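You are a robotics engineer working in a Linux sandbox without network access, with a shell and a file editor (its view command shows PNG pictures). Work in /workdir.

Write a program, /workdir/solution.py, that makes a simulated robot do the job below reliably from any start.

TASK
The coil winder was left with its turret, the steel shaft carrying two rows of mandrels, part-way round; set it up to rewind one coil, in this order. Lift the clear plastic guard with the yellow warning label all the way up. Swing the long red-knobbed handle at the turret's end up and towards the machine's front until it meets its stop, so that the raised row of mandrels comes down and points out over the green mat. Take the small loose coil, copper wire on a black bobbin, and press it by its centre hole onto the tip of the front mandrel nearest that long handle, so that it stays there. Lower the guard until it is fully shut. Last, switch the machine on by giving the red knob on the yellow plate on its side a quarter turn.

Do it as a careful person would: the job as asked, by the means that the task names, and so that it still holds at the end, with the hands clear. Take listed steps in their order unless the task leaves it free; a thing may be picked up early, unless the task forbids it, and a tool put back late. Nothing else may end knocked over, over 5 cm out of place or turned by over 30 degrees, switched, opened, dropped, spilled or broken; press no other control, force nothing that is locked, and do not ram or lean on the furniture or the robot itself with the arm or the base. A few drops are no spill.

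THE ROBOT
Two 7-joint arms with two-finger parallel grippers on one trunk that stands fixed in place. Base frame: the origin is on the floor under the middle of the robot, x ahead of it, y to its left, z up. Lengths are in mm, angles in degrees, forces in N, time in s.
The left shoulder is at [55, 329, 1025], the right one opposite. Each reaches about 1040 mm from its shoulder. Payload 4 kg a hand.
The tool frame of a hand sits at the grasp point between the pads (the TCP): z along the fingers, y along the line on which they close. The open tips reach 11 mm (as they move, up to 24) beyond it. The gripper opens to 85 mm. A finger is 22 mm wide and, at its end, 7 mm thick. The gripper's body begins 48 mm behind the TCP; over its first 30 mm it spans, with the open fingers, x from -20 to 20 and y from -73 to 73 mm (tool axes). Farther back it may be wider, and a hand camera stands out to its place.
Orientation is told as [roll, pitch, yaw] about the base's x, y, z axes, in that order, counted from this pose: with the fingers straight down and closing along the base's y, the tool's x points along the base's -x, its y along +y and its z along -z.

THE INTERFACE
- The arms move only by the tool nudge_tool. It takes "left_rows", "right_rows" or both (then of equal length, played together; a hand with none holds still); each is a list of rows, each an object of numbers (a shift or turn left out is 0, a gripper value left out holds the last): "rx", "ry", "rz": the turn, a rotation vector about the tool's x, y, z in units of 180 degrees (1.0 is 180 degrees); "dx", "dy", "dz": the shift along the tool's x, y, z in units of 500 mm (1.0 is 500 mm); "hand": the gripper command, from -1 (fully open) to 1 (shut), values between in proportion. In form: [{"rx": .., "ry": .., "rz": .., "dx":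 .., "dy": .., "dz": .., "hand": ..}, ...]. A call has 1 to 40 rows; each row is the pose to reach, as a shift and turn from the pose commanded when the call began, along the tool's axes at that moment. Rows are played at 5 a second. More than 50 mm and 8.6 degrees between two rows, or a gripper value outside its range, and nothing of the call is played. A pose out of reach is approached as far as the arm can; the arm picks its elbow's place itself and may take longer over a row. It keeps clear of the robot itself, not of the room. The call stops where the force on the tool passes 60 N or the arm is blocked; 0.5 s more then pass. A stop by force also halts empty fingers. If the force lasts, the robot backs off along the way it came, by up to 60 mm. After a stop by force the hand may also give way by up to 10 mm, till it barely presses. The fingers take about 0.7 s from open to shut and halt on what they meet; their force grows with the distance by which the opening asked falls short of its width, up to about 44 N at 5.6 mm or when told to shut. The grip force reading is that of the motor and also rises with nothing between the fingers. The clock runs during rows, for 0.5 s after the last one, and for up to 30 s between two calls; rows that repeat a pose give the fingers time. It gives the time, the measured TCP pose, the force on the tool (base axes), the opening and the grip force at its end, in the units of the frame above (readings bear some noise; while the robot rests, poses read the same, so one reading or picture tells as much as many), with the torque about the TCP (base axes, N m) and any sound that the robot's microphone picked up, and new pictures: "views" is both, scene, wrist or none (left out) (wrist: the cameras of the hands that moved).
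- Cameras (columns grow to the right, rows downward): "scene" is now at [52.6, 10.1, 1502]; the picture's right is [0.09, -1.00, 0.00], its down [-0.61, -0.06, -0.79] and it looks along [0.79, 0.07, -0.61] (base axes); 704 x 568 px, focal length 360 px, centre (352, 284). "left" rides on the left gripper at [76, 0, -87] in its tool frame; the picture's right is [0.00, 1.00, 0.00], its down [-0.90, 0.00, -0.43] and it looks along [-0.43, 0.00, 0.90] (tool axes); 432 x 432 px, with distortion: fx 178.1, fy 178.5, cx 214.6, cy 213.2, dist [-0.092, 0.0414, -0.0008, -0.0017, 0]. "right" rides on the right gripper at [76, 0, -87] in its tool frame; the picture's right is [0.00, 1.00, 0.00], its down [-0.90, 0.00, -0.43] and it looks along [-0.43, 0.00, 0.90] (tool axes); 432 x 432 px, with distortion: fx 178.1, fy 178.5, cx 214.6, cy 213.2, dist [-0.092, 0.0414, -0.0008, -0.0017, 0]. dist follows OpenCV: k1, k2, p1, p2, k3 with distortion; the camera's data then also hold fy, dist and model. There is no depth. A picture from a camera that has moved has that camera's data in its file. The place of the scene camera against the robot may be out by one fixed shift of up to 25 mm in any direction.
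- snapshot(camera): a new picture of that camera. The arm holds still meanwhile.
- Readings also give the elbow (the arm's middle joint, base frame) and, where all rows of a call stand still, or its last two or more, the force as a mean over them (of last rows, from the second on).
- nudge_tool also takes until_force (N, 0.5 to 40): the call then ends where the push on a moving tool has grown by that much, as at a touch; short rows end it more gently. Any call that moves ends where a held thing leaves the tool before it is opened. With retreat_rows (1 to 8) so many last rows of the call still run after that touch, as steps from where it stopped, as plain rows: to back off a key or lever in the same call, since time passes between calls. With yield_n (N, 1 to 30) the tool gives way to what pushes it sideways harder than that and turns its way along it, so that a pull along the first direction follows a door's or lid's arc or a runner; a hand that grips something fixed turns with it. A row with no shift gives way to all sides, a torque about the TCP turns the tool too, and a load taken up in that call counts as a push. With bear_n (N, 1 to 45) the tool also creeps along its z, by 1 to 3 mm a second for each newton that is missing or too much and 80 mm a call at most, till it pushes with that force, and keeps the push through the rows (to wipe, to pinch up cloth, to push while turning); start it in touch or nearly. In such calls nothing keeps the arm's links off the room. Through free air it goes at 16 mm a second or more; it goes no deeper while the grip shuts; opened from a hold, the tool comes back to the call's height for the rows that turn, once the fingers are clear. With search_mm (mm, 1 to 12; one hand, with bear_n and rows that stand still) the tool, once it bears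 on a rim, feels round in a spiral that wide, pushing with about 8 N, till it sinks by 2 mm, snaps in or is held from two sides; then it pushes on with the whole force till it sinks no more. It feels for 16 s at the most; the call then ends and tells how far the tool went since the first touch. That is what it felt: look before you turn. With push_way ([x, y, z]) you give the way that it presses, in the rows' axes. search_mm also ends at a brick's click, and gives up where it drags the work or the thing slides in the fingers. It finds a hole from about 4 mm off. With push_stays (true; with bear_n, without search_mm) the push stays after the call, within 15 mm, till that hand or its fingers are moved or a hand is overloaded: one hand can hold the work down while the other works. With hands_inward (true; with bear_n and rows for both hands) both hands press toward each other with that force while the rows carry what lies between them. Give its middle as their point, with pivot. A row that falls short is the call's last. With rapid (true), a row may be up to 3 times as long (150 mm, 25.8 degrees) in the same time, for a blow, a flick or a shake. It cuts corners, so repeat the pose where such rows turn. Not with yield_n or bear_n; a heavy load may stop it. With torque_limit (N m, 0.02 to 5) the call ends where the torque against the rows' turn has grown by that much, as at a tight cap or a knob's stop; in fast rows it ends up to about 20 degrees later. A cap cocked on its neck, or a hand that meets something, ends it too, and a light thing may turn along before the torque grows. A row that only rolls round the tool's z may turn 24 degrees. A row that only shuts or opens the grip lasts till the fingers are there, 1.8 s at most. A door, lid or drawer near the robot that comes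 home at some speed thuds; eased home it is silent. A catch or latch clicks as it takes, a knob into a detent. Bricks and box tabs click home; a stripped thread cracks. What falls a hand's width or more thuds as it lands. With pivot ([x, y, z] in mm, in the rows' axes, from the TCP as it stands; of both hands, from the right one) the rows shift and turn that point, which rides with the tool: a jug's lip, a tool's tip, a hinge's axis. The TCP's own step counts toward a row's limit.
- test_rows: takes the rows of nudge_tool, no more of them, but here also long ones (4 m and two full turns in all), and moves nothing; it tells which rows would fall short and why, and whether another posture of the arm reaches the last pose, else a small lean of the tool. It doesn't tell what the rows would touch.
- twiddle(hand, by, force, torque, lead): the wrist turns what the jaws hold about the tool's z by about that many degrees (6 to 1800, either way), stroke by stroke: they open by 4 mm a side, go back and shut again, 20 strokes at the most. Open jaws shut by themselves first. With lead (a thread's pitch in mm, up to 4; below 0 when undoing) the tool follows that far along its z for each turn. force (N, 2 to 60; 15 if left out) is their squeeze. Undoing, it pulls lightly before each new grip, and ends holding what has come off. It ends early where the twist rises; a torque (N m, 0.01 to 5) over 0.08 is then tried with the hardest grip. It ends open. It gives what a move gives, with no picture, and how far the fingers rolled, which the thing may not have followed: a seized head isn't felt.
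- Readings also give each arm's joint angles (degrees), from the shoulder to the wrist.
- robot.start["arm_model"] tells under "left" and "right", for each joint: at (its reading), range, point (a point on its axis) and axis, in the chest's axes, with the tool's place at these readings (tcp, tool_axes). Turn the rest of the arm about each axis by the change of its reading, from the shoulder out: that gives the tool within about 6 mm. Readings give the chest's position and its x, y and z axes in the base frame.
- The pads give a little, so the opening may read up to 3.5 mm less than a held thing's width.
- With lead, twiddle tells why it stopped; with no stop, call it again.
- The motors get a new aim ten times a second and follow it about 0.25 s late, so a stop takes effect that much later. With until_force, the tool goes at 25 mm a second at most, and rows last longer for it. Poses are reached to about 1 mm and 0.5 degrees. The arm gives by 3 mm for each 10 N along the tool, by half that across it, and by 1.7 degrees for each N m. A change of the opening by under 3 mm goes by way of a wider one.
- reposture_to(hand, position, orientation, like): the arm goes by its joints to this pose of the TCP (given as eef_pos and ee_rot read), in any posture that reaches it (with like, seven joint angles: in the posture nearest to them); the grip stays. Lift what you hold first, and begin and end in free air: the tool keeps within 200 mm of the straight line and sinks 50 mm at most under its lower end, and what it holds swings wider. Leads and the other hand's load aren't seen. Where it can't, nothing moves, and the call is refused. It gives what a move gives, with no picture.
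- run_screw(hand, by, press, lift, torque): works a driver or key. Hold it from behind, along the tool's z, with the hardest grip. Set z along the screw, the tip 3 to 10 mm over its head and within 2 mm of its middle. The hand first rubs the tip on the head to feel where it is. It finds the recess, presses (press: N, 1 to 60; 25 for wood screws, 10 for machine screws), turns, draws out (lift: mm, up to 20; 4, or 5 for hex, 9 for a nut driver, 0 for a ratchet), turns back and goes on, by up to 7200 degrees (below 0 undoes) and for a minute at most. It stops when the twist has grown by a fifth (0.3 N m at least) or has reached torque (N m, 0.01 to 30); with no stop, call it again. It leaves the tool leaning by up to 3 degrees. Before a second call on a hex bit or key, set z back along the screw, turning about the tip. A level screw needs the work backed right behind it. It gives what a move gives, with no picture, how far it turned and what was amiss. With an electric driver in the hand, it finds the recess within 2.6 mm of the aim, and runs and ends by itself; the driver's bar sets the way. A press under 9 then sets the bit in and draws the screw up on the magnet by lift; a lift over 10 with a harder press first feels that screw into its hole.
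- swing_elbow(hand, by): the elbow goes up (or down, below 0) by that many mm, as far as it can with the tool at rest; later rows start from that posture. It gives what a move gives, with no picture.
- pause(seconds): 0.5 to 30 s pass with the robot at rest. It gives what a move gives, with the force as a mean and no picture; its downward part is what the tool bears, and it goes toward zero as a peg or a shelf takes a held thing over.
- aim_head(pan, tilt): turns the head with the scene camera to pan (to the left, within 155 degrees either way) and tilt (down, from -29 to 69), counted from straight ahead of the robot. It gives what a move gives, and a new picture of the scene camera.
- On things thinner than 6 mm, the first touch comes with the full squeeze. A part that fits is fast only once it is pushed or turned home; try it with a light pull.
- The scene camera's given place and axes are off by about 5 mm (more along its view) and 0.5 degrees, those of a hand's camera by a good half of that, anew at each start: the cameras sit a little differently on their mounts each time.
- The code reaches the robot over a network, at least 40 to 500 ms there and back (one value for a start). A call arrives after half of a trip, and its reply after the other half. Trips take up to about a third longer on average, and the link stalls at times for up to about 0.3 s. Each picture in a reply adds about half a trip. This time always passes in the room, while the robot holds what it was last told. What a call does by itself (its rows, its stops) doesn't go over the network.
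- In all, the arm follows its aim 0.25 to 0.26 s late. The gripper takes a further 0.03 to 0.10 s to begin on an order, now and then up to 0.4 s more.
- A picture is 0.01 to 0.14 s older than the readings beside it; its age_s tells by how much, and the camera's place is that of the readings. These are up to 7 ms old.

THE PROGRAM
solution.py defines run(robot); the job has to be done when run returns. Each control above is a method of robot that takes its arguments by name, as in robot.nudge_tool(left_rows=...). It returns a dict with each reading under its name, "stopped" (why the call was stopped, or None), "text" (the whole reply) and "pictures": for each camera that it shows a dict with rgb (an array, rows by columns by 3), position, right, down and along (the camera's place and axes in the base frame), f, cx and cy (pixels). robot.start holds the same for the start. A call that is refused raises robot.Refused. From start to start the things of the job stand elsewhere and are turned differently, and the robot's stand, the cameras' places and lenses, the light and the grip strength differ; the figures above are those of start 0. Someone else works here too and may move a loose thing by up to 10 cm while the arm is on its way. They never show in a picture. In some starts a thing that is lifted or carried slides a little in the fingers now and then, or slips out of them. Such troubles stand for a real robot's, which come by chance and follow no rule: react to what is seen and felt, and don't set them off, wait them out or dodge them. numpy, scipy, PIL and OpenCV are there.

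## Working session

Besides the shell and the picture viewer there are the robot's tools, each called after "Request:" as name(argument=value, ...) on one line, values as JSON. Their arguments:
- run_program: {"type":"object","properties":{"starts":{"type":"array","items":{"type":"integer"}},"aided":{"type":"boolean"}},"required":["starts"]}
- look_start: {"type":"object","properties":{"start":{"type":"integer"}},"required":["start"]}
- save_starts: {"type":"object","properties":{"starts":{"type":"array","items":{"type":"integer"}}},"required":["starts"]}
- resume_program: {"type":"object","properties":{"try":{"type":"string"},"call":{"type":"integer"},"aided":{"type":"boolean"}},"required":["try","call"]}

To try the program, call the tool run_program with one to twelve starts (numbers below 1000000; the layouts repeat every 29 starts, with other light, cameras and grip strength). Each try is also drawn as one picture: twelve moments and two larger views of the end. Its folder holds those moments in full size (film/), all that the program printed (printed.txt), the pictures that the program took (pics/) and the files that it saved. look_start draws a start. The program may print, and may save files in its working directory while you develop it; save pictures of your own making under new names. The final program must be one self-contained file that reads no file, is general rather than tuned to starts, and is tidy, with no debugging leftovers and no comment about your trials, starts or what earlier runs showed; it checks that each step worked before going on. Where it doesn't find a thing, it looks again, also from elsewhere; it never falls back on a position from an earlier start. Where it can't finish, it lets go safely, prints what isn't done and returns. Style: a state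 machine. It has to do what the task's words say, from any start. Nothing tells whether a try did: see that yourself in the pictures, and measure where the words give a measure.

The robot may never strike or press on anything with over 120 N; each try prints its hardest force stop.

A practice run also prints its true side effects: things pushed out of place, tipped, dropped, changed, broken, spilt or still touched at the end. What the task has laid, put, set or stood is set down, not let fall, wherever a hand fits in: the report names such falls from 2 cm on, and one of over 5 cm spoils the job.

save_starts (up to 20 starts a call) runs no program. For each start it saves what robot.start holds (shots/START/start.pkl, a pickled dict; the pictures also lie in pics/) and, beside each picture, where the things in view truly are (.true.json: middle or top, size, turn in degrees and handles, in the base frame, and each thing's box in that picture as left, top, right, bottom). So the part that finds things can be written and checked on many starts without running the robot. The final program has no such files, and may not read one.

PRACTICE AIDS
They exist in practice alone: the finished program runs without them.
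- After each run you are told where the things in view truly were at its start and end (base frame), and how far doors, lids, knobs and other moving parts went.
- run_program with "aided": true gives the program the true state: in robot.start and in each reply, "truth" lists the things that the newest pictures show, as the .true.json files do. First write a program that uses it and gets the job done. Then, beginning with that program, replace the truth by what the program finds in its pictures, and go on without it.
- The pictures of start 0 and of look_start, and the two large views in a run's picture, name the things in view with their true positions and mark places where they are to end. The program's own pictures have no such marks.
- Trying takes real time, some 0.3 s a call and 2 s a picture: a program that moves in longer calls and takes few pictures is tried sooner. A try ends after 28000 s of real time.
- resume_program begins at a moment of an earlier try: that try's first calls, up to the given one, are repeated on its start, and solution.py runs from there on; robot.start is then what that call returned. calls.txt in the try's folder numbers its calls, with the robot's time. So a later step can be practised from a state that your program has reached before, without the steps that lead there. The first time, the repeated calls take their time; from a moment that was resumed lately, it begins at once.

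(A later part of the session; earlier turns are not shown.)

```bash
cd /workdir && cat src/c_rig.py
```

```text
Move = namedtuple("Move", "side way_in work way_out opening holding settings", defaults=(FULL_OPENING, None, None))
"""A stretch of work for one hand: three lists of poses, its opening, what it holds, the settings it works through."""


class Planner:
    """Tries out motions on a model of the robot and the room.

    An arm is steered by its tool alone and moves its joints as little as it can, so the posture in which it
    arrives depends on the path. Its `ease` is how many mm it has to spare from the room, from the robot's
    body and, scaled to match, from its joints' ends.
    """

    MARGIN = 32.0
    STRIDE = (30.0, 6.0, 7.0)
    """The most that the tool may move and turn, and a joint may turn, in one row of a route."""

    def __init__(self, start):
        self.state = start
        self.chains = {side: Chain(start, side) for side in SIDES}
        self.frame = Pose(np.zeros(3), np.eye(3))
        self.setting = Setting(guard=0.0, turret=0.0)
        self.random = np.random.default_rng(1)

    def to_base(self, pose):
        return Pose(pose.p @ self.frame.R.T + self.frame.p, self.frame.R @ pose.R)

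    def to_machine(self, pose):
        return Pose((pose.p - self.frame.p) @ self.frame.R, self.frame.R.T @ pose.R)

    def joints(self, side):
        return np.array(self.state[side + "_joint angles"], float)

    def opening(self, side):
        return self.state[side + "_width"]

    def gaps(self, side, q, setting, opening, holding=None):
        """For each posture, the hand's gap to the room and the arm's ease."""
        chain, neighbour = self.chains[side], self.chains[other(side)]
        centres, radii = chain.balls(q, opening)
        room = room_distance((centres - self.frame.p) @ self.frame.R, setting, holding) - radii
        room[..., -4:] += 10 if holding else 0
        upper_arm = np.linalg.norm(centres[..., 13:, None, :] - centres[..., None, :6:2, :], axis=-1) - radii[:6:2]
        far, far_radii = neighbour.balls(self.joints(other(side)), FULL_OPENING)
        body = [box_distance(centres, TRUNK + [neighbour.post]) - radii,
                box_distance(centres[..., 8:, :], [chain.post]) - radii[8:], upper_arm.min(-1) - radii[13:],
                (cdist(centres.reshape(-1, 3), far) - far_radii).min(-1).reshape(room.shape) - radii]
        ease = np.minimum(room[..., :11].min(-1), np.concatenate(body, -1).min(-1) - 15)
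        return room[..., 11:].min(-1), np.minimum(ease, chain.freedom(q))

    def stages(self, move):
        """Closely spaced poses all along a move, each with the machine's setting at that moment."""
        settings = move.settings or [self.setting] * len(move.work)
        settings = settings[:1] * len(move.way_in) + settings + settings[-1:] * len(move.way_out)
        poses = move.way_in + move.work + move.way_out
        yield poses[0], settings[0]
        for start, end, setting in zip(poses, poses[1:], settings[1:]):
            yield from ((pose, setting) for pose in between(start, end, 30, 12))

    def rehearse(self, move, q, hopeless=-np.inf):
        """The least gap of the hand and the least ease of the arm when a move is played from these postures."""
        gap, ease = np.full((2, len(q)), np.inf)
        for pose, setting in self.stages(move):
            before, (q, miss) = q, self.chains[move.side].inverse(q, self.to_base(pose), 3)
            hand, arm = self.gaps(move.side, q, setting, move.opening, move.holding)
            gap = np.minimum(gap, hand)
            ease = np.minimum.reduce([ease, arm, 100 - 2.5 * np.abs(q - before).max(-1), 100 - 60 * np.sqrt(miss)])
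            if not np.any(np.minimum(gap, ease) > hopeless):
                break
        return gap, ease

    def rate(self, move):
        """A move's merit, which is how many mm it leaves to spare, the ease to aim at, and postures to begin in."""
        chain, first = self.chains[move.side], self.to_base(next(self.stages(move))[0])
        seeds = np.vstack([self.joints(move.side), 0.8 * self.random.uniform(chain.low, chain.high, (250, 7))])
        q, miss = chain.inverse(seeds, first, 22)
        q = q[miss < 0.5]
        gap, ease = self.rehearse(move, q, hopeless=0)
        wanted = min(0.75 * ease.max(initial=0), self.MARGIN)
        return np.minimum(gap, ease).max(initial=0), wanted, q[ease > wanted]

    def sketch(self, side, goals, bends, density=1.0):
        """Paths of the tool while the joints go to each of the goals on a bent line, and their lengths in rows."""
        chain, start = self.chains[side], self.joints(side)

        def postures(along):
            waves = np.sin(np.pi * along[..., None] * np.arange(1, bends.shape[1] + 1))
            return start + along[..., None] * (goals - start)[:, None] + waves @ bends

        along = np.linspace(0, 1, 25)
        q = postures(np.tile(along, (len(goals), 1)))
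        tool = chain.forward(q)[0]
        turns = np.degrees(np.linalg.norm(np.diff(tool.R, axis=1), axis=(-2, -1))) / np.sqrt(2)
        steps = np.stack([np.linalg.norm(np.diff(tool.p, axis=1), axis=-1), turns, np.abs(np.diff(q, axis=1)).max(-1)], -1)
        runs = np.insert(np.cumsum((steps / self.STRIDE).max(-1) + 1e-6, 1), 0, 0, axis=1)
        even = np.linspace(0, 1, int(density * np.median(runs[:, -1])) + 3)[1:]
        tool = chain.forward(postures(np.array([np.interp(even * run[-1], run, along) for run in runs])))[0]
        return tool, runs[:, -1]

    def lack(self, move, wanted, paths, lengths):
        """The mm of room that each path lacks at each pose and lastly in the move, and the postures at their ends."""
        side, chain = move.side, self.chains[move.side]
        postures, misses = [np.tile(self.joints(side), (len(lengths), 1))], []
        for p, R in zip(paths.p.swapaxes(0, 1), paths.R.swapaxes(0, 1)):
            q, miss = chain.inverse(postures[-1], Pose(p, R), 2)
            postures.append(q)
            misses.append(miss)
        q = np.stack(postures, 1)
        gaps = np.array(self.gaps(side, q, self.setting, self.opening(side)))
        gone = np.linspace(0, lengths, q.shape[1]).T
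        need = np.minimum(gaps[..., :1] + 4 * gone, gaps[..., -1:] + 4 * gone[:, ::-1]) - 3
        lack = (np.minimum(need, self.MARGIN) - gaps).max(0)[:, 1:]
        strain = np.abs(np.diff(q, axis=1)).max(-1) - 1.5 * self.STRIDE[2] * np.maximum(gone[:, 1:2], 1)
        lack = np.maximum.reduce([lack, strain, np.minimum(np.array(misses).T - 3, 60)])
        return np.clip(np.column_stack([lack, wanted - self.rehearse(move, q[:, -1])[1]]), 0, 150), q[:, -1]

    def leads_well(self, move, wanted, path, tolerance):
        """Whether a path from the present posture, followed in small steps, lacks less room than `tolerance`."""
        here = self.to_machine(self.chains[move.side].forward(self.joints(move.side))[0])
        poses = [pose for start, end in zip([here] + path, path) for pose in between(start, end, 18, 3.6)]
        fine = self.to_base(Pose(*(np.array([part]) for part in zip(*poses))))
        return self.lack(move, wanted, fine, vec(len(path)))[0].max() < tolerance

    def breed(self, move, wanted, goals):
        """A path to a move's first pose that leaves the arm in a good posture, or None.

        Bent joint lines to the `goals` are tried, and the best are varied further for some generations.
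        """
        count, best, random = 100, 8, self.random

        def jitter(least, most):
            size = np.exp(random.uniform(np.log(least), np.log(most), (count, 1, 1)))
            return size * random.normal(size=(count, 3, 7)) / [[1], [1.5], [2.5]]

        aims, bends = random.choice(goals, count), jitter(3, 40)
        for _ in range(8):
            paths, lengths = self.sketch(move.side, aims, bends, density=0.9)
            lack, arrived = self.lack(move, wanted, paths, lengths)
            astray = cdist(arrived, goals).min(1) * (lack[:, -1] > 0)
            order = np.argsort(lengths * (lack[:, :-1].mean(1) + 0.4) + 2 * lack[:, -1] + astray)[:best]
            for k in order[lack[order].max(1) < 2]:
                tool = self.sketch(move.side, aims[[k]], bends[[k]])[0]
                path = [self.to_machine(Pose(p, R)) for p, R in zip(tool.p[0], tool.R[0])]
                if self.leads_well(move, wanted, path, tolerance=4):
                    return path
            parents = np.concatenate([order, random.choice(order, count - best)])
            aims, bends = aims[parents], bends[parents] + jitter(3, 25) * (np.arange(count) >= best)[:, None, None]
        return None

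    def route(self, move, wanted, goals):
        """Breeds paths to all the goals, and failing that to each kind of posture among them in turn."""
        path, kinds = self.breed(move, wanted, goals), 0
        goals = goals[np.argsort(np.abs(goals - self.joints(move.side)).sum(-1))]
        while path is None and len(goals) and kinds < 4:
            alike = np.abs(goals - goals[0]).max(-1) < 60
            path, goals, kinds = self.breed(move, wanted, goals[alike]), goals[~alike], kinds + 1
        return path


class Rig(Planner):
    """The robot as seen from the machine's frame, with motions that keep clear of the room."""

    def __init__(self, robot):
        super().__init__(robot.start)
        self.robot, self.parked = robot, set()

    def call(self, control, **arguments):
        self.state = getattr(self.robot, control)(**arguments)
        return self.state["stopped"]

    def pose(self, side):
        R = Rotation.from_euler("xyz", self.state[side + "_ee_rot"], degrees=True).as_matrix() @ FINGERS_DOWN
        return self.to_machine(Pose(np.array(self.state[side + "_eef_pos"]), R))

    def force(self, side):
        return np.array(self.state[side + "_force"]) @ self.frame.R

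    def spheres(self):
        """The middles and radii of spheres that cover both arms."""
        centres, radii = zip(*(self.chains[side].balls(self.joints(side), self.opening(side)) for side in SIDES))
        return (np.vstack(centres) - self.frame.p) @ self.frame.R, np.concatenate(radii)

    def follow(self, side, poses, step=20.0, angle=5.0, rest=2, start=None, **options):
        """Moves the tool through poses on straight lines; tells why it was stopped, if it was.

        `start` is the pose that was last commanded, where a load keeps the tool away from it.
        """
        path = [start or self.pose(side)]
        for pose in poses:
            path += between(path[-1], pose, step, angle)
        path += path[-1:] * rest
        self.parked.discard(side)
        for first in range(0, len(path) - 1, 40):
            now, rows = path[first], []
            for pose in path[first + 1:first + 41]:
                shift = (pose.p - now.p) @ now.R / 500
                twist = Rotation.from_matrix(now.R.T @ pose.R).as_rotvec() / np.pi
                rows.append(dict(zip(("dx", "dy", "dz", "rx", "ry", "rz"), [*shift.tolist(), *twist.tolist()])))
            if self.call("nudge_tool", **{side + "_rows": rows}, **options):
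                break
        return self.state["stopped"]

    def glide(self, side, poses, **options):
        """Like `follow`, where nothing should be met and the last pose has to be reached."""
        stopped = self.follow(side, poses, **options)
        if stopped:
            raise Trouble(f"the hand was stopped: {stopped}")
        if np.linalg.norm(self.pose(side).p - poses[-1].p) > 8:
            raise Trouble("the hand fell short")

    def grip(self, side, opening):
        """Sets the fingers and tells the opening that they reach."""
        if abs(self.opening(side) - opening) > 2:
            self.call("nudge_tool", **{side + "_rows": [{"hand": 1 - 2 * opening / FULL_OPENING}] * 2})
        return self.opening(side)

    def travel(self, move, wanted, goals):
        """Takes the arm through free air to where a move begins; tells whether it found a way there."""
        for _ in range(5):
            path = self.route(move, wanted, goals)
            if path is None:
                break
            for first in range(0, len(path), 15):
                if self.follow(move.side, path[first:first + 15], step=45, angle=8, rest=1):
                    raise Trouble(f"the arm was stopped on its way: {self.state['stopped']}")
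                if not self.leads_well(move, wanted, path[first + 15:] or path[-1:], tolerance=min(12, wanted / 2)):
                    break
            else:
                return True
        return False

    def begin(self, ways, as_move, enough, parking=False):
        """Takes a hand to where the first of the ways begins that has `enough` to spare, or else the best.

        Gives the way that was chosen.
        """
        def ranked():
            tight = []
            for way in ways:
                move = as_move(way)
                if not parking:
                    self.park(other(move.side))
                merit, *plan = self.rate(move)
                if merit >= enough:
                    yield way, move, plan
                elif merit >= 0.4 * enough:
                    tight.append((merit, (way, move, plan)))
            yield from (option for _, option in sorted(tight, key=lambda pair: -pair[0]))

        for way, move, plan in itertools.islice(ranked(), 4):
            self.grip(move.side, move.opening)
            if self.travel(move, *plan):
                return way
        raise Trouble("the arms find no room for it")

    def place_hand(self, sides, poses, enough, parking=False):
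        """Takes a hand to the first of the poses at which there is room, and tells which hand it is."""
        moves = [Move(side, [], [pose], [], self.opening(side)) for side in sides for pose in poses]
        return self.begin(moves, lambda move: move, enough, parking).side

    def park(self, side):
        """Folds an idle arm out to its own side."""
        if side not in self.parked:
            shoulder, sign = self.chains[side].points[1], 1 if side == "left" else -1
            outs = [turn(Z, sign * bearing) @ X for bearing in (85, 105, 125, 145, 65, 45)]
            poses = [self.to_machine(Pose(shoulder + 420 * out + 150 * Z, axes(0.6 * out - Z, -out))) for out in outs]
            self.place_hand([side], poses, enough=50, parking=True)
            self.parked.add(side)
```

```bash
cd /workdir && cat src/d_see.py src/e_coil.py
```

```text
# ---------------------------------------------------------------- seeing the machine

TINTS = {
    "red": (lambda r, g, b: r - np.maximum(g, b), 0.5),
    "yellow": (lambda r, g, b: np.minimum(r, 1.5 * g - 0.5 * r) - b, 0.27),
    "copper": (lambda r, g, b: r - g, 0.4),
    "green": (lambda r, g, b: np.minimum(g - r, 3 * g - 2 * b - r), 0.35),
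}
"""For each colour, its strength in a pixel, and the share of the pixel's brightness that this must reach."""


class View:
    """A picture, the machine's setting in it, and the camera's pose in the machine's frame."""

    def __init__(self, camera, picture, setting):
        self.camera, self.setting = camera, setting
        self.rgb = np.asarray(picture["rgb"], np.float32)
        R = Rotation.from_matrix(np.column_stack([picture[axis] for axis in ("right", "down", "along")])).as_matrix()
        self.given = self.pose = Pose(np.array(picture["position"], float), R)
        self.focal = vec(picture["f"], picture.get("fy", picture["f"]))
        self.centre = vec(picture["cx"], picture["cy"])
        self.distortion = np.array(picture.get("dist", np.zeros(5)), float)

    def project(self, points):
        local = (points - self.pose.p) @ self.pose.R
        depth = np.maximum(local[..., 2], 1e-3 * np.linalg.norm(local, axis=-1))
        x, y = local[..., 0] / depth, local[..., 1] / depth
        k1, k2, p1, p2, k3 = self.distortion
        rr = x * x + y * y
        radial = 1 + rr * (k1 + rr * (k2 + rr * k3)) + 2 * (p1 * y + p2 * x)
        return np.stack([x * radial + p2 * rr, y * radial + p1 * rr], -1) * self.focal + self.centre

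    def rays(self, pixels):
        flat = ((np.asarray(pixels, float) - self.centre) / self.focal).reshape(-1, 1, 2)
        plain = cv2.undistortPointsIter(flat, np.eye(3), self.distortion, None, None, (cv2.TERM_CRITERIA_COUNT, 20, 0))
        return unit(np.insert(plain.reshape(np.shape(pixels)), 2, 1, axis=-1)) @ self.pose.R.T

    def on_level(self, pixels, z):
        rays = self.rays(pixels)
        return self.pose.p + rays * (z - self.pose.p[2]) / rays[..., 2:]

    def shows(self, pixels):
        return np.all((pixels > 1) & (pixels < vec(*self.rgb.shape[1::-1]) - 2), -1)

    def strength(self, colour):
        return TINTS[colour][0](*np.moveaxis(self.rgb, -1, 0))

    def tint(self, colour):
        """How much of the colour each pixel has; from 1 on it counts as being of that colour."""
        return self.strength(colour) / np.maximum(self.rgb.max(-1), 35) / TINTS[colour][1]

    def fill(self, colour, points):
        """For each set of points, the share that has the colour."""
        pixels = self.project(points)
        return np.mean(np.clip(2 * sample(self.tint(colour), pixels) - 1, 0, 1) * self.shows(pixels), -1)

    def outline(self, solid):
        """Points along the outline of a convex solid, and the outward direction at each in the picture."""
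        toward = axes(solid.mean(0) - self.pose.p, vec(0.3, 0.5, 0.8))
        local = (solid - self.pose.p) @ toward
        ring = solid[cv2.convexHull(np.float32(1000 * local[:, :2] / local[:, 2:]), returnPoints=False)[:, 0]]
        ring = np.vstack([ring, ring[:1]])
        run = np.concatenate([[0], np.cumsum(np.linalg.norm(np.diff(ring, axis=0), axis=-1))])
        at = np.linspace(0, run[-1], int(np.clip(run[-1] / 8, 32, 200)), endpoint=False) + 1
        points, ahead = (np.column_stack([np.interp(s, run, c) for c in ring.T]) for s in (at, at + 0.5))
        along = self.project(ahead) - self.project(points)
        return points, unit(along[:, ::-1] * [1, -1] + 1e-9)

    def edges(self, colour, points, outward, reach):
        """Which of the outline's points have the colour's edge within `reach` pixels, and where it is."""
        steps = np.arange(-reach - 2, reach + 2.1, 0.5)
        lines = self.project(points)[:, None] + steps[:, None] * outward[:, None]
        inside, level = sample(self.tint(colour), lines) > 1, sample(self.strength(colour), lines)
        middle = np.arange(4, len(steps) - 4)
        drop = level[:, middle - 1] - level[:, middle + 1]
        drop *= inside[:, middle - 3] & ~inside[:, middle + 4] & self.shows(lines[:, middle])
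        k = middle[np.argmax(drop / (1 + (steps[middle] / reach) ** 2), 1)]
        near = np.take_along_axis(level, k[:, None] + np.arange(-4, 5), 1)
        share = np.clip((near - near[:, -1:]) / np.maximum(near[:, :2].max(1, keepdims=True) - near[:, -1:], 1), 0, 1)
        offset = steps[k] + 0.5 * (share.sum(1) - 4.5)
        return drop.max(1) > 4, self.project(points) + offset[:, None] * outward


def sample(image, pixels):
    """The image's values at these (column, row) places."""
    flat = np.float32(np.clip(pixels, -9, 9999)).reshape(-1, pixels.shape[-2], 2)
    values = cv2.remap(np.float32(image), flat, None, cv2.INTER_LINEAR, borderMode=cv2.BORDER_REPLICATE)
    return values.reshape(pixels.shape[:-1] + image.shape[2:])


def blobs(mask, least):
    """The middles and sizes, in pixels, of a mask's larger patches, the largest first."""
    _, _, stats, middles = cv2.connectedComponentsWithStats(mask.astype(np.uint8))
    order = 1 + np.argsort(-stats[1:, cv2.CC_STAT_AREA])
    order = order[stats[order, cv2.CC_STAT_AREA] >= least]
    return middles[order], stats[order, cv2.CC_STAT_AREA]


GLOBE = unit(np.random.default_rng(0).normal(size=(2000, 3)))


def landmarks(setting):
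    """The coloured parts of the machine, each as its colour and a convex solid."""
    return {"ball": ("red", swung(BALL, SHAFT, setting.turret) + BALL_RADIUS * GLOBE),
            "plate": ("yellow", corners(PLATE)),
            "label": ("yellow", swung(corners(LABEL), HINGE, setting.guard)),
            "mat": ("green", corners(MAT))}


DIALS = {
    "guard": ("yellow", corners(LABEL).mean(0) + GLOBE[:60] * [32, 7, 0], HINGE, np.arange(-15.0, 116)),
    "turret": ("red", BALL + 0.9 * BALL_RADIUS * GLOBE[:60], SHAFT, np.arange(-15.0, 181)),
    "switch": ("red", np.vstack([SWITCH + vec(-16, y, 0) + GLOBE[:30] * [2, 3, 3] for y in (-11, 11)]), SWITCH,
               np.arange(-45.0, 136, 3)),
}
"""For each part that turns: the colour and some points of what shows its angle, its pivot, the angles to try."""


def gauge(views, colour, points, pivot, angles):
    """The angle to which a coloured part has turned about `pivot`, or None where the views don't show it."""
    places = np.array([swung(points, pivot, angle) for angle in angles])
    fills = np.array([view.fill(colour, places) for view in views])
    total = fills.sum(0)
    if fills[:, np.argmax(total)].max() < 0.5:
        return None
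    weights = np.maximum(total - 0.8 * total.max() - 0.2 * total.min(), 0)
    patches = ndimage.label(weights > 0)[0]
    return np.average(angles, weights=weights * (patches == patches[np.argmax(total)]))


class Survey:
    """Where the machine stands and how the cameras sit, fitted to the landmarks' outlines in all pictures.

    The unknowns are the machine's x, y and turn, the angle at which the turret was left, and a shift and
    a turn for each camera. A view whose turret setting is None shows the turret as it was left.
    """

    CAMERAS = ("scene",) + SIDES
    SPREAD = np.concatenate([[1e4] * 4, [14] * 3, [0.5] * 3] + [[2.5] * 3, [0.3] * 3] * 2)

    def __init__(self):
        self.views, self.values, self.doubt = [], np.zeros(22), self.SPREAD
        self.seen = {}

    @property
    def frame(self):
        return Pose(vec(*self.values[:2], 0), turn(Z, self.values[2]))

    @property
    def turret(self):
        return self.values[3]

    def place(self, *views):
        """Gives the views their poses in the machine's frame."""
        frame, errors = self.frame, self.values[4:].reshape(3, 2, 3)
        turns = Rotation.from_rotvec(errors[:, 1], degrees=True).as_matrix()
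        for view in views:
            k = self.CAMERAS.index(view.camera)
            shift = view.given.R @ errors[k, 0] if k else errors[k, 0]
            view.pose = Pose((view.given.p + shift - frame.p) @ frame.R, frame.R.T @ view.given.R @ turns[k])

    def search(self, view):
        """Looks for the machine in one picture: each red patch may be the handle's ball."""
        view.pose = view.given
        gaps = {colour: ndimage.distance_transform_edt(view.tint(colour) < 1) for colour in ("yellow", "green")}
        marks = np.array([corners(PLATE).mean(0), corners(LABEL).mean(0)] + [vec(x, 195, MAT_Z) for x in (-285, 250)]
                         + [vec(-285, 100, MAT_Z)])
        bearings = np.arange(0.0, 360.0, 2.0)
        turns = np.array([turn(Z, bearing) for bearing in bearings])
        best = (np.inf, None)
        for middle, area in itertools.islice(zip(*blobs(view.tint("red") > 1, 25)), 6):
            for turret in range(10, 171, 10):
                ball = swung(BALL, SHAFT, turret)
                spot = view.on_level(middle, ball[2])
                depth = (spot - view.pose.p) @ view.pose.R[:, 2]
                if depth < 200:
                    continue
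                origins = spot - turns @ ball
                pixels = view.project(origins[:, None] + marks @ turns.transpose(0, 2, 1))
                gap = np.hstack([sample(gaps["yellow"], pixels[:, :2]), sample(gaps["green"], pixels[:, 2:])])
                cost = np.where(view.shows(pixels), np.minimum(gap, 20), 20).sum(1)
                cost += 40 * abs(np.log(np.sqrt(area / np.pi) * depth / (view.focal[0] * BALL_RADIUS)))
                k = np.argmin(cost)
                if cost[k] < best[0]:
                    best = (cost[k], [*origins[k, :2], wrapped(bearings[k]), turret])
        if best[0] < 50:
            self.values = np.concatenate([best[1], np.zeros(18)])
        return best[0] < 50

    def matches(self, reach):
        """The outline points found within `reach` mm of where they are expected, for each view and landmark."""
        found = []
        for view in self.views:
            setting = view.setting if view.setting.turret is not None else view.setting._replace(turret=self.turret)
            for name, (colour, solid) in landmarks(setting).items():
                if not view.shows(view.project(solid)).any():
                    continue
                points, outward = view.outline(solid)
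                pixels = reach * view.focal[0] / np.linalg.norm(points - view.pose.p, axis=-1).min()
                good, places = view.edges(colour, points, outward, np.clip(pixels, 1.5, 16))
                if name == "mat":
                    good &= (points[:, 1] > 110) & (points[:, 0] < 250)
                if good.sum() >= 6:
                    found.append((view, name, points[good], outward[good], places[good]))
        return found

    def fit(self, reaches):
        """Improves the unknowns, looking for the outlines within each of the `reaches` (mm) in turn."""
        for reach in reaches:
            self.place(*self.views)
            found, before = self.matches(reach), self.values.copy()

            def misses(values):
                self.values = values
                self.place(*self.views)
                each = []
                for view, name, points, outward, places in found:
                    if name == "ball" and view.setting.turret is None:
                        points = points + swung(BALL, SHAFT, values[3]) - swung(BALL, SHAFT, before[3])
                    each.append(np.sum((view.project(points) - places) * outward, -1))
                return each

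            def residuals(values):
                slack = max(0.5, reach / 8)
                softened = [miss / (1 + (miss / slack) ** 2) ** 0.4 / slack * np.sqrt(8 / max(len(miss), 24))
                            for miss in misses(values)]
                return np.concatenate(softened + [np.concatenate([(values - before)[:4], values[4:]]) / self.SPREAD])

            result = least_squares(residuals, before, x_scale=np.minimum(self.SPREAD, 5), max_nfev=15)
            self.doubt = np.sqrt(np.diag(np.linalg.inv(result.jac.T @ result.jac)))
            self.seen = {(view, name): np.sum(np.abs(miss) < 1) for (view, name, *_), miss in zip(found, misses(result.x))}


# ---------------------------------------------------------------- seeing the coil
# The coil's own z runs through its hole towards the end with the metal band, its x along that band.

def coil_spots(view, spheres):
    """Where something small, dark and coppery stands out from the bench or the mat, the likeliest place first.

    `spheres` are the middles and radii of what the robot itself hides.
    """
    step, spots = 2.0, []
    radius = np.hypot(*np.mgrid[-16:17, -16:17]) * step
    disc, ring = (np.float32(mask / mask.sum()) for mask in (radius < 12, (radius > 22) & (radius < 32)))
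    for x0, x1, y0, y1, level in ((BENCH[0] + 12, 300, -240, BENCH[3] - 15, BENCH_Z), (MAT[0] + 5, 280, 70, MAT[3], MAT_Z)):
        xs, ys = np.mgrid[x0 - 40:x1 + 40:step, y0 - 40:y1 + 40:step]
        points = np.stack([xs, ys, np.full_like(xs, level + 11)], -1)
        pixels = view.project(points)
        rgb, seen = sample(view.rgb, pixels) + 8, view.shows(pixels)
        light, green = rgb.sum(-1), sample(view.tint("green"), pixels) > 1
        surface = seen & (green if level == MAT_Z else (rgb[..., 0] > 1.2 * rgb[..., 2]) & (light > 120))
        if surface.sum() < 200:
            continue
        usual = np.median(rgb[surface], axis=0)
        nearby = np.minimum(3.0 * cv2.medianBlur(np.uint8(np.minimum(light / 3, 255)), 33), usual.sum())
        hue = np.linalg.norm(rgb / light[..., None] - usual / usual.sum(), axis=-1)
        copper = sample(np.clip(2 * view.tint("copper") - 1.5, 0, 1), pixels)
        strange = (hue - 0.02) / 0.05 * (light < 1.15 * usual.sum()) * ~(green & (level == MAT_Z))
        odd = np.float32(np.clip(np.maximum.reduce([(0.8 - light / nearby) / 0.3, strange, copper]), 0, 1))
        score = cv2.filter2D(odd, -1, disc - ring) + np.clip(2 * cv2.filter2D(copper, -1, disc - ring), 0, 0.4)
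        score *= seen & (cv2.filter2D(np.float32(surface), -1, ring) > 0.4) & (xs > x0) & (xs < x1) & (ys > y0) & (ys < y1)
        for peak in zip(*np.nonzero((score > 0.5) & (score == ndimage.maximum_filter(score, 15)))):
            sight = np.linspace(points[peak] + 8 * Z, view.pose.p, 200)
            sight = sight[np.linalg.norm(sight - view.pose.p, axis=-1) > 50]
            if np.all(cdist(sight, spheres[0]) > spheres[1] + 6) and room_distance(sight, view.setting).min() > 0:
                spots.append((score[peak], points[peak] - 11 * Z))
    return [spot for _, spot in sorted(spots, key=lambda pair: -pair[0])]


def slab(half_x, half_y, radius, *levels):
    """The corners of a rounded rectangle at each of the levels."""
    angles = np.radians(np.add.outer([0, 90, 180, 270], np.linspace(0, 90, 4))).ravel()
    signs = np.repeat([(1, 1), (-1, 1), (-1, -1), (1, -1)], 4, axis=0)
    rim = signs * [half_x - radius, half_y - radius] + radius * np.column_stack([np.cos(angles), np.sin(angles)])
    return np.vstack([np.insert(rim, 2, level, axis=1) for level in levels])


FLANGE, WINDING = slab(12.75, 11.4, 8.4, 8.6, 9.6), slab(8.8, 8.5, 6, -8.6, 8.6)
BAND, HOLE = corners((-12, 12, -5.35, 5.35, 9.6, 9.6)), corners((-3.75, 3.75, -3.75, 3.75, 9.6, 9.6))


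def unexplained(shares, colours):
    """What is left of the pixels' colours when each row of `shares` is painted in the colour that suits best."""
    return (colours - shares.T @ np.linalg.solve(shares @ shares.T + 1e-2 * np.eye(len(shares)), shares @ colours)).ravel()


class Patch:
    """The pixels of a view round the coil, to be compared with a drawing of it.

    With a `hand` (its pose and opening), only what is seen between the fingers counts.
    """

    def __init__(self, view, middle, hand=None):
        self.view = view
        centre = view.project(middle)
        self.scale = view.focal[0] / np.linalg.norm(middle - view.pose.p)
        span = int(23 * self.scale) + 1
        offsets = np.mgrid[-span:span + 1, -span:span + 1].reshape(2, -1).T
        pixels = np.round(centre) + offsets[np.hypot(*offsets.T) <= span]
        pixels = pixels[view.shows(pixels)]
        if hand and len(pixels):
            tool, opening = hand
            places = view.pose.p + view.rays(pixels) * np.linalg.norm(LENS)
            pixels = pixels[np.abs((places - tool.p) @ tool.R[:, 1]) < opening / 2 - 1.5]
        if len(pixels) < 60:
            raise Trouble("the coil is out of sight")
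        self.pixels = np.float32(pixels)
        rgb = view.rgb[pixels[:, 1].astype(int), pixels[:, 0].astype(int)]
        ground = unit(np.median(rgb[np.hypot(*(pixels - centre).T) > 0.75 * span], axis=0) + 1)
        colours = rgb - 0.6 * np.outer(rgb @ ground, ground)
        slope = (pixels - pixels.mean(0)).T / (20 * self.scale)
        self.shading = np.vstack([np.ones(len(pixels)), slope, slope ** 2])
        self.colours = colours / (np.linalg.norm(unexplained(self.shading, colours)) + 1e-9)

    def outside(self, solid):
        """How far each pixel lies outside the outline of a convex solid."""
        rim = cv2.convexHull(np.float32(self.view.project(solid)))[:, 0]
        sides = np.roll(rim, -1, axis=0) - rim
        outward = np.float32(unit(sides[:, ::-1] * [1, -1] + 1e-9))
        return (outward @ self.pixels.T - np.sum(outward * rim, 1)[:, None]).max(0)

    def misfit(self, coil):
        """What a drawing of the coil leaves unexplained, on a scale on which bare ground leaves 1."""
        height = (self.view.pose.p - coil.p) @ coil.R[:, 2]
        near = vec(1, 1, np.sign(height))
        parts = [HOLE * near] * int(abs(height) > 12) + [BAND] * int(height > 12) + [FLANGE * near, WINDING, -FLANGE * near]
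        gaps = np.array([self.outside(coil.p + part @ coil.R.T) for part in parts])
        cover = 0.5 - 0.5 * np.tanh(gaps / 0.9)
        bare = np.cumprod(1 - cover, 0)
        shadow = np.exp(-np.maximum(gaps.min(0), 0) / (5 * self.scale))
        shares = np.vstack([cover[:1], cover[1:] * bare[:-1], bare[-1] * shadow, bare[-1] * self.shading])
        return unexplained(shares, self.colours)

    def refine(self, guess, shifts, turns):
        """The pose near `guess` that fits best, and its misfit.

        The coil is free to move along the `shifts` and about the `turns`, by about as much as each is long.
        """
        def moved(values):
            twist = Rotation.from_rotvec(values[len(shifts):] @ np.array(turns), degrees=True).as_matrix()
            return Pose(guess.p + values[:len(shifts)] @ np.array(shifts), twist @ guess.R)

        def residuals(values):
            return np.concatenate([self.misfit(moved(values - 1)), 0.05 * (values - 1)])

        result = least_squares(residuals, np.ones(len(shifts) + len(turns)), diff_step=0.01, x_scale=0.1, max_nfev=15)
        return moved(result.x - 1), 2 * result.cost

    def fit(self, guesses, offsets, shifts, turns):
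        """The best fit of all, when each of the guesses is tried at each of the offsets."""
        def cost(coil):
            return np.sum(self.misfit(coil) ** 2)

        starts = [min((shifted(guess, offset) for offset in offsets), key=cost) for guess in guesses]
        return min((self.refine(start, shifts, turns) for start in sorted(starts, key=cost)[:8]), key=lambda fit: fit[1])


NEARBY = [vec(x, y, 0) for x in range(-6, 7, 3) for y in range(-6, 7, 3)]
ON_A_LEVEL = ([15 * X, 15 * Y], [40 * Z])


def resting_coil(view, spot):
    """The pose of a coil that stands or lies near `spot` on a level surface, and the misfit."""
    guesses = []
    for R, period in ((np.eye(3), 180), (turn(X, 180), 180), (turn(X, 90), 360), (turn(Y, 90), 360)):
        middle = spot + Z * (np.abs(R[2]) @ COIL) / 2
        guesses += [Pose(middle, turn(Z, bearing) @ R) for bearing in range(0, period, 20)]
    return Patch(view, spot + 12 * Z).fit(guesses, NEARBY, *ON_A_LEVEL)


def shows_copper(view, middle):
    """Whether there is copper wire to be seen round this point."""
    return view.fill("copper", middle + 12 * GLOBE[:400]) > 0.05


def held_coil(view, tool, opening, guess):
    """The pose of a coil between the fingers, where it may have slid from `guess`, and the misfit."""
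    closing = tool.R[:, 1]
    across = unit(np.cross(closing, guess.p - view.pose.p))
    toward = np.cross(across, closing)
    offsets = [s * across for s in range(-10, 11, 2)]
    return Patch(view, guess.p, (tool, opening)).fit([guess], offsets, [15 * across, 3 * toward, 1.5 * closing],
                                                     [3 * closing, 15 * toward])
```

```bash
cd /workdir && cat src/f_ways.py src/g_job.py
```

```text
# ---------------------------------------------------------------- ways to take hold

class Stroke:
    """A way for one hand to hold a part of the machine and swing it about an axis along X."""

    def __init__(self, side, pose_at, exit_at, opening, width, holding):
        self.side, self.pose_at, self.exit_at = side, pose_at, exit_at
        self.opening, self.width, self.holding = opening, width, holding

    def arc(self, start, end, step):
        return [self.pose_at(angle) for angle in np.linspace(start, end, int(abs(end - start) / step) + 2)]

    def move(self, start, end, setting_at):
        work = self.arc(start, end, 7)
        settings = [setting_at(angle) for angle in np.linspace(start, end, len(work))]
        return Move(self.side, self.exit_at(start)[::-1], work, self.exit_at(end), self.opening, self.holding, settings)

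    def angle(self, tool):
        """The angle of the part when the hand has this pose."""
        def distance(angle):
            pose = self.pose_at(angle)
            return np.sum((pose.p - tool.p) ** 2) + 100 * np.sum((pose.R - tool.R) ** 2)

        return min(np.arange(-20, 190, 0.5), key=distance)


def guard_stroke(side, dip):
    """The guard's bow, pinched from its near end."""
    R = axes(turn(Y, dip) @ X, -Z)

    def pose_at(angle):
        return backed(Pose(swung(BOW, HINGE, angle), turn(X, angle) @ R), 7)

    def exit_at(angle):
        free = backed(pose_at(angle), 40)
        return [free, shifted(free, vec(-110, 0, 0) + turn(X, angle) @ vec(0, 25, 30))]

    return Stroke(side, pose_at, exit_at, opening=28, width=10, holding="bow")


def turret_stroke(side, pointing, middle):
    """The handle's ball, gripped across the rod as that lies at the `middle` angle."""
    closing = np.cross(pointing, turn(X, middle) @ (HUB - BALL))
    top = np.cross(closing, pointing)
    R = axes(pointing, top * np.sign(top[2]))

    def pose_at(angle):
        return backed(Pose(swung(BALL, SHAFT, angle), R), 5)

    return Stroke(side, pose_at, lambda angle: [backed(pose_at(angle), 70)], opening=58, width=34, holding="ball")


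def switch_stroke(side, toward, lean, flip):
    """The switch's blade, by its faces or its ends; the fingers lean from its axis by `lean`, `toward` that way."""
    cos, sin = np.cos(np.radians(lean)), np.sin(np.radians(lean))
    R = axes(cos * X + sin * toward, flip * (cos * toward - sin * X))
    by_ends = abs(toward[2]) > 0.5
    middle = SWITCH - X * (9 * cos + PAD_HALF_WIDTH * sin)

    def pose_at(angle):
        return backed(Pose(middle, turn(X, angle) @ R), FINGERTIP - 9 + (0 if by_ends else 2))

    def exit_at(angle):
        return [shifted(backed(pose_at(angle), 35), -25 * X)]

    return Stroke(side, pose_at, exit_at, opening=48 if by_ends else 30, width=30 if by_ends else 8, holding="switch")


def guard_strokes():
    return [guard_stroke(side, dip) for side in ("right", "left") for dip in (38, 42, 34)]


def turret_strokes(start):
    directions = [vec(1, -0.3, -1), vec(1, 0, -0.5), vec(0.3, 0, -1), vec(1, -1, -1), vec(1, 0.6, -1)]
    return [turret_stroke(side, pointing, start / 2) for side in SIDES for pointing in directions]


def switch_strokes():
    return [switch_stroke(side, toward, lean, flip) for lean in (0, 25, 45, 55, 61, 65, 68) for side in SIDES
            for toward in (-Y, -Z, Y, Z)[:4 if lean else 2] for flip in (1, -1)]


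class Grasp(namedtuple("Grasp", "side axis sign tilt")):
    """A way to pinch the coil: across its `axis` (0 or 1), with the fingers tilted from the vertical."""

    OPENING = 44.0

    def frame(self, coil):
        """The level direction in which the fingers point, and the direction in which the coil goes onto the pin."""
        ahead = unit(np.cross(self.sign * coil.R[:, self.axis], Z))
        return ahead, -Z if abs(coil.R[2, 2]) > 0.5 else ahead

    def pose(self, coil):
        """The tool's pose: the pads lie across the trailing flange and end just above the surface."""
        ahead, lead = self.frame(coil)
        cos, sin = np.cos(np.radians(self.tilt)), np.sin(np.radians(self.tilt))
        R = axes(sin * ahead - cos * Z, cos * ahead + sin * Z)
        aim = coil.p - 9 * lead + (0 if lead[2] < -0.5 else 5) * Z
        floor = coil.p[2] - np.abs(coil.R[2]) @ COIL / 2
        return backed(Pose(aim, R), FINGERTIP - (aim[2] - floor - 1.8 - PAD_HALF_WIDTH * sin) / cos)

    def way_in(self, coil):
        above = shifted(self.pose(coil), 12 * Z)
        return [backed(above, 70), above]


def grasps(coil, tilts):
    """The ways to pinch a resting coil, those that point along X first."""
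    found = [Grasp(side, axis, sign, tilt) for side in SIDES for tilt in tilts for axis in (0, 1) for sign in (1, -1)
             if abs(coil.R[2, axis]) < 0.5]
    return sorted(found, key=lambda grasp: (grasp.side, tilts.index(grasp.tilt) * 0.3 - grasp.frame(coil)[0][0]))


def in_hand(tool, coil):
    """The coil's pose in the tool's frame."""
    return Pose((coil.p - tool.p) @ tool.R, tool.R.T @ coil.R)


def in_room(tool, held):
    return Pose(tool.p + tool.R @ held.p, tool.R @ held.R)


def at_pin(held, attitude, gap):
    """The tool's pose that holds the coil in this attitude, `gap` mm in front of the pin's tip."""
    R = attitude @ held.R.T
    return Pose(PIN_TIP + Y * (COIL[2] / 2 + gap) - R @ held.p, R)


class Delivery(namedtuple("Delivery", "grasp roll")):
    """A way to take the coil from where it rests to the pin; `roll` is where the fingers' closing line ends up."""

    def attitude(self, coil):
        lead, closing = self.grasp.frame(coil)[1], self.grasp.pose(coil).R[:, 1]
        return np.round(axes(-Y, self.roll) @ axes(lead, closing).T @ coil.R)

    def move(self, coil):
        tool, way_in = self.grasp.pose(coil), self.grasp.way_in(coil)
        near, seated = (at_pin(in_hand(tool, coil), self.attitude(coil), gap) for gap in (30, -COIL[2]))
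        lifted = shifted(way_in[0], Z * np.clip(850 - way_in[0].p[2], 0, 60))
        work = [tool, *way_in[::-1], lifted, shifted(near, vec(-30, 50, 0)), near]
        return Move(self.grasp.side, way_in, work, [seated], Grasp.OPENING, "coil")


class Shift(namedtuple("Shift", "grasp place")):
    """A way to take the coil to a roomier place on the bench, turned so that the fingers point along X."""

    def move(self, coil):
        tool, way_in = self.grasp.pose(coil), self.grasp.way_in(coil)
        spin = axes(Z, X) @ axes(Z, self.grasp.frame(coil)[0]).T
        there = Pose(vec(*self.place, BENCH_Z + np.abs(coil.R[2]) @ COIL / 2), spin @ coil.R)
        way_out = self.grasp.way_in(there)
        level = shifted(way_out[0], Z * (way_in[0].p[2] - way_out[0].p[2]))
        work = [tool, *way_in[::-1], level, *way_out]
        return Move(self.grasp.side, way_in, work, [self.grasp.pose(there), *way_out[::-1]], Grasp.OPENING, "coil")


# ---------------------------------------------------------------- the job

ROOM = {"guard": 7, "turret": 25, "switch": 15, "coil": 14}
"""The gap in mm that is enough for the hand that works on each part."""
SLACK = {"guard": 8, "turret": 5, "switch": 20}
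"""How far in degrees a part may seem to be from its stop in a picture."""


class State(Enum):
    FIND_MACHINE = "finding the machine"
    SIZE_UP = "measuring where the machine stands"
    RAISE_GUARD = "lifting the guard"
    SWING_TURRET = "swinging the turret to its stop"
    FIND_COIL = "finding the coil"
    TAKE_COIL = "taking the coil"
    PRESS_COIL = "pressing the coil onto the mandrel"
    SHUT_GUARD = "shutting the guard"
    SWITCH_ON = "switching the machine on"
    LOOK_OVER = "checking the result"
    DONE = "done"


class Job:
    """The state machine. Each state's method checks its own result and returns the next state."""

    TRIES = {State.FIND_COIL: 4, State.TAKE_COIL: 8, State.PRESS_COIL: 4}
    AFTER_TROUBLE = {State.TAKE_COIL: State.FIND_COIL, State.PRESS_COIL: State.FIND_COIL}
    GOOD_FIT = 0.33

    def __init__(self, robot):
        self.robot, self.rig, self.survey = robot, Rig(robot), Survey()
        self.turret_moved, self.switch = False, 0.0
        self.coil = self.delivery = self.carry = self.attitude = self.held = None
        self.shifts = 0

    def run(self):
        state, failures = State.FIND_MACHINE, Counter()
        while state is not State.DONE:
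            try:
                state = getattr(self, state.name.lower())()
            except (Trouble, self.robot.Refused) as trouble:
                print(f"Trouble with {state.value}: {trouble}")
                failures[state] += 1
                if failures[state] >= self.TRIES.get(state, 3):
                    return self.give_up(state)
                state = self.AFTER_TROUBLE.get(state, state)
        print("Done: the turret is at its stop, the coil on its mandrel, the guard shut and the machine on.")

    def give_up(self, state):
        if state is not State.FIND_MACHINE:
            for side in SIDES:
                with suppress(Trouble, self.robot.Refused):
                    self.rig.park(side)
        left = list(State)[list(State).index(state):-1]
        print("Not done: " + "; ".join(step.value for step in left) + ".")

    # Looking

    def view(self, camera, picture=None):
        picture = picture or self.robot.snapshot(camera=camera)["pictures"][camera]
        view = View(camera, picture, self.rig.setting if self.turret_moved else self.rig.setting._replace(turret=None))
        self.survey.place(view)
        return view

    def learn(self, *views, reaches=(6, 3)):
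        """Adds views to the survey."""
        self.survey.views += views
        self.survey.fit(reaches)
        self.rig.frame = self.survey.frame
        if not self.turret_moved:
            self.rig.setting = self.rig.setting._replace(turret=self.survey.turret)

    def stand_back(self):
        """Takes both arms out of the way, and gives the view from the head."""
        for side in SIDES[::-1]:
            self.rig.park(side)
        return self.view("scene")

    def look_at(self, target, offsets, enough=35):
        """A view of a point, from the first of these offsets at which a hand finds room."""
        ups = [X, vec(1, -1, 0), vec(1, 1, 0), -Y, Y, -X]
        poses = [looking(target + offset, target, up + 0.5 * Z) for offset in offsets for up in ups]
        return self.view(self.rig.place_hand(SIDES, poses, enough))

    def angle_of(self, part, views):
        """Reads the angle of the guard, the turret or the switch from views, and from close by if they fail."""
        colour, points, pivot, angles = DIALS[part]
        angle = gauge(views, colour, points, pivot, angles)
        if angle is None:
            closer = self.look_at(points.mean(0), [vec(-220, 120, 160), vec(-260, 0, 80), vec(-120, 60, 260)])
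            angle = gauge([closer, self.stand_back()], colour, points, pivot, angles)
        if angle is None:
            raise Trouble(f"the {part} is not to be seen")
        return angle

    @staticmethod
    def coil_is_on(view):
        return view.fill("copper", PIN_TIP - 9 * Y + 5 * GLOBE[:40]) > 0.4

    # The machine

    def find_machine(self):
        pan, tilt = self.rig.state["head pan, tilt"]
        for aim in ((pan, tilt), (0, 40), (-45, 40), (45, 40), (-90, 40), (90, 40)):
            if aim != (pan, tilt):
                self.rig.call("aim_head", pan=aim[0], tilt=aim[1])
            scene = self.view("scene")
            if self.survey.search(scene):
                self.survey.views = []
                self.learn(scene, reaches=(30, 15, 6))
                self.learn(*(self.view(side) for side in SIDES), reaches=(35, 25, 15, 8, 4, 3))
                if sum(count >= 12 for count in self.survey.seen.values()) >= 3:
                    return State.SIZE_UP
        raise Trouble("the machine is not to be seen")

    def size_up(self):
        self.rig.park("right")
        ball = swung(BALL, SHAFT, self.rig.setting.turret)
        for offset in (vec(-130, 90, 150), vec(-40, 160, 170), vec(-170, 0, 110)):
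            self.learn(self.look_at(ball + vec(40, 0, -20), [offset, 1.3 * offset]), reaches=(10, 5, 3))
            if self.survey.doubt[:2].max() < 1.6:
                return State.RAISE_GUARD
        raise Trouble("the pictures don't agree well enough")

    def swing(self, part, strokes, start, end, overshoot):
        """Takes hold of a part, swings it against its stop at `end`, lets go, and tells the angle that is seen then."""
        rig = self.rig

        def setting_at(angle):
            return rig.setting._replace(**{part: angle}) if part in Setting._fields else rig.setting

        stroke, q = rig.choose(strokes, lambda way: way.move(start, end, setting_at), enough=ROOM[part])
        side, sign = stroke.side, np.sign(end - start)
        rig.grip(side, stroke.opening)
        rig.travel(side, q)
        self.learn(self.view(side))
        angle = start
        try:
            rig.glide(side, stroke.exit_at(start)[::-1] + [stroke.pose_at(start)], step=12, rest=3)
            if abs(rig.grip(side, 0) - stroke.width) > 4:
                raise Trouble(f"the fingers missed the {stroke.holding}")
            self.turret_moved |= part == "turret"
            for _ in range(3):
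                slow = end - sign * min(10, abs(end - angle))
                rig.follow(side, stroke.arc(angle, slow, 3.7)[1:] + stroke.arc(slow, end + sign * overshoot, 1.6)[1:])
                angle = stroke.angle(rig.pose(side))
                if sign * (angle - end) > -1.5:
                    break
            else:
                if part == "guard" and angle < GUARD_SWING - 10:
                    rig.follow(side, stroke.arc(angle, 0, 3))
                    angle = stroke.angle(rig.pose(side))
                raise Trouble(f"the {part} did not reach its stop")
        finally:
            rig.setting = setting_at(float(np.clip(angle, *sorted((start, end)))))
            rig.grip(side, stroke.opening)
            rig.follow(side, stroke.exit_at(angle), step=12)
        close = self.view(side)
        seen = self.angle_of(part, [close, self.stand_back()])
        if abs(seen - end) > SLACK[part]:
            rig.setting = setting_at(seen)
            raise Trouble(f"the {part} is at {seen:.0f} degrees")
        rig.setting = setting_at(end)
        close.setting = setting_at(end) if self.turret_moved else setting_at(end)._replace(turret=None)
        self.learn(close)

    def raise_guard(self):
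        self.stand_back()
        self.swing("guard", guard_strokes(), self.rig.setting.guard, GUARD_SWING, overshoot=4)
        return State.SWING_TURRET

    def swing_turret(self):
        self.stand_back()
        start = self.rig.setting.turret
        self.swing("turret", turret_strokes(start), start, 0.0, overshoot=6)
        return State.FIND_COIL

    def shut_guard(self):
        self.stand_back()
        self.swing("guard", guard_strokes(), self.rig.setting.guard, 0.0, overshoot=3)
        return State.SWITCH_ON

    def switch_on(self):
        start = self.angle_of("switch", [self.stand_back()])
        self.swing("switch", switch_strokes(), 0.0 if start < SLACK["switch"] else start, 90.0, overshoot=6)
        return State.LOOK_OVER

    def look_over(self):
        scene = self.stand_back()
        for part, angle in (("guard", 0), ("turret", 0), ("switch", 90)):
            if abs(self.angle_of(part, [scene]) - angle) > SLACK[part]:
                raise Trouble(f"the {part} has moved")
        if not self.coil_is_on(scene):
            raise Trouble("the coil is not on its mandrel")
        return State.DONE

    # The coil

    def inspect(self, spot):
        """Looks down on a spot, and again where the coil turns out to be; tells whether it was found."""
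        for _ in range(3):
            view = self.look_at(spot, [vec(-30, 0, 190), vec(-50, 30, 220), vec(-60, 60, 280)], enough=25)
            self.learn(view)
            spots = [near for near in coil_spots(view, self.rig.spheres()) if np.linalg.norm(near - spot) < 170]
            fits = [resting_coil(view, near) for near in spots[:3]]
            if not fits:
                return False
            coil, misfit = min(fits, key=lambda fit: fit[1])
            if np.linalg.norm((coil.p - spot)[:2]) < 45:
                self.coil = coil
                return misfit < self.GOOD_FIT
            spot = vec(*coil.p[:2], MAT_Z if coil.p[2] > MAT_Z else BENCH_Z)
        return False

    def overviews(self):
        scene = self.stand_back()
        yield scene
        for target in (vec(-300, 250, BENCH_Z), vec(-150, 170, MAT_Z), vec(-150, 420, BENCH_Z), vec(-370, -60, BENCH_Z)):
            with suppress(Trouble):
                yield self.look_at(target, [vec(-120, 120, 300), vec(-200, 100, 300)])

    def find_coil(self):
        if self.held is not None:
            self.put_back()
        for view in self.overviews():
            if view.camera == "scene" and self.coil_is_on(view):
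                return State.SHUT_GUARD
            for spot in coil_spots(view, self.rig.spheres())[:2]:
                with suppress(Trouble):
                    if self.inspect(spot):
                        return State.TAKE_COIL
        raise Trouble("the coil is not to be seen")

    def track(self, side):
        """Makes sure that the coil is still where it was seen, and takes its pose from this closer view."""
        patch = Patch(self.view(side), self.coil.p, (self.rig.pose(side), self.rig.opening(side)))
        coil, misfit = patch.fit([self.coil], NEARBY, *ON_A_LEVEL)
        if misfit > self.GOOD_FIT or np.linalg.norm(coil.p - self.coil.p) > 7:
            raise Trouble("the coil is no longer where it was")
        self.coil = coil

    def pick(self, way, q):
        """Pinches the coil and lifts it clear; gives the rest of the way."""
        rig, grasp, side = self.rig, way.grasp, way.grasp.side
        rig.grip(side, Grasp.OPENING)
        rig.travel(side, q)
        self.track(side)
        try:
            rig.glide(side, grasp.way_in(self.coil), step=12)
            self.track(side)
            rig.glide(side, grasp.way_in(self.coil)[1:], rest=1)
            rig.glide(side, [grasp.pose(self.coil)], step=4)
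            if not self.is_coil(rig.grip(side, 0)):
                raise Trouble("the fingers missed the coil")
        except Trouble:
            rig.grip(side, Grasp.OPENING)
            rig.follow(side, grasp.way_in(self.coil)[::-1], step=12)
            raise
        tool, move = rig.pose(side), way.move(self.coil)
        self.held = in_hand(tool, self.coil)
        self.held.p[1] = 0
        self.carry = move._replace(work=move.work[:1])
        return move

    @staticmethod
    def is_coil(opening):
        return COIL[1] - 3.5 < opening < COIL[0] + 3

    def check_grip(self):
        if not self.is_coil(self.rig.opening(self.carry.side)):
            self.held = None
            raise Trouble("the coil slipped out of the fingers")

    def take_along(self, poses):
        """Carries the coil through poses, and notes them as the way back."""
        for pose in poses:
            try:
                self.rig.glide(self.carry.side, [pose], step=16, rest=1)
            finally:
                self.check_grip()
            self.carry.work.append(pose)

    def set_down(self, above, rest):
        """Lowers the coil from `above` until it rests, lets go and draws back."""
        rig, side = self.rig, self.carry.side
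        rig.follow(side, [above, shifted(rest, -2 * Z)], step=2, until_force=4)
        rig.grip(side, Grasp.OPENING)
        self.held = None
        rig.follow(side, [above, backed(above, 70)], step=12)

    def put_back(self):
        """Returns the coil to where it was taken from, to be gripped anew."""
        rest, *way = self.carry.work
        above = shifted(rest, 12 * Z)
        self.rig.follow(self.carry.side, way[::-1] + [above], step=16)
        self.set_down(above, rest)

    def take_coil(self):
        rig, coil = self.rig, self.coil
        deliveries = [Delivery(grasp, roll) for grasp in grasps(coil, (45, 35, 55)) for roll in (Z, -Z, X, -X)]
        shifts = [Shift(grasp, place) for grasp in grasps(coil, (45, 25, 60, 0)) for place in ((-300, 330), (-330, 280))]
        way, q = rig.choose(deliveries + shifts * (self.shifts < 3), lambda way: way.move(coil), enough=ROOM["coil"])
        move = self.pick(way, q)
        if isinstance(way, Shift):
            self.shifts += 1
            self.take_along(move.work[1:])
            self.set_down(move.work[-1], move.way_out[0])
            return State.FIND_COIL
        self.attitude = way.attitude(self.coil)
        self.take_along(move.work[1:3])
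        self.see_grip()
        self.take_along(move.work[3:])
        return State.PRESS_COIL

    def see_grip(self):
        """Measures how the coil sits in the fingers."""
        side = self.carry.side
        view, tool = self.view(side), self.rig.pose(side)
        coil, _ = held_coil(view, tool, self.rig.opening(side), in_room(tool, self.held))
        self.held = in_hand(tool, coil)

    def depth(self):
        """How far the held coil is on the pin."""
        return PIN_TIP[1] + COIL[2] / 2 - in_room(self.rig.pose(self.carry.side), self.held).p[1]

    def push(self):
        """Feels for the pin with the coil's hole and presses the coil home; tells whether it went home."""
        rig, side = self.rig, self.carry.side
        for _ in range(2):
            rig.glide(side, [at_pin(self.held, self.attitude, 8)], step=8)
        rig.follow(side, [at_pin(self.held, self.attitude, -10)], step=1.5, until_force=4)
        self.check_grip()
        touch, way = self.depth(), (-Y @ rig.pose(side).R).tolist()
        rig.call("nudge_tool", **{side + "_rows": [{}] * 4}, bear_n=22, push_way=way, search_mm=7)
        for force in (28, 34, 38):
            self.check_grip()
            before = self.depth()
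            if before - touch < 2:
                return False
            R = at_pin(self.held, self.attitude, 0).R
            straight = Pose(in_room(rig.pose(side), self.held).p - R @ self.held.p, R)
            rig.follow(side, [straight], angle=1, rest=8, bear_n=force, push_way=(-Y @ rig.pose(side).R).tolist())
            if self.depth() - before < 2 and self.depth() - touch > 12 and self.depth() > 14:
                return True
        return False

    def press_coil(self):
        rig, side = self.rig, self.carry.side
        for _ in range(3):
            self.see_grip()
            try:
                home = self.push()
                if home:
                    rig.grip(side, Grasp.OPENING)
                    self.held = None
            finally:
                rig.follow(side, [shifted(rig.pose(side), 45 * Y)], step=5)
            if home:
                rig.follow(side, [backed(rig.pose(side), 50)])
                if not self.coil_is_on(self.stand_back()):
                    raise Trouble("the coil did not stay on the mandrel")
                return State.SHUT_GUARD
            self.check_grip()
        raise Trouble("the coil does not go onto the mandrel")


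def run(robot):
    Job(robot).run()
```

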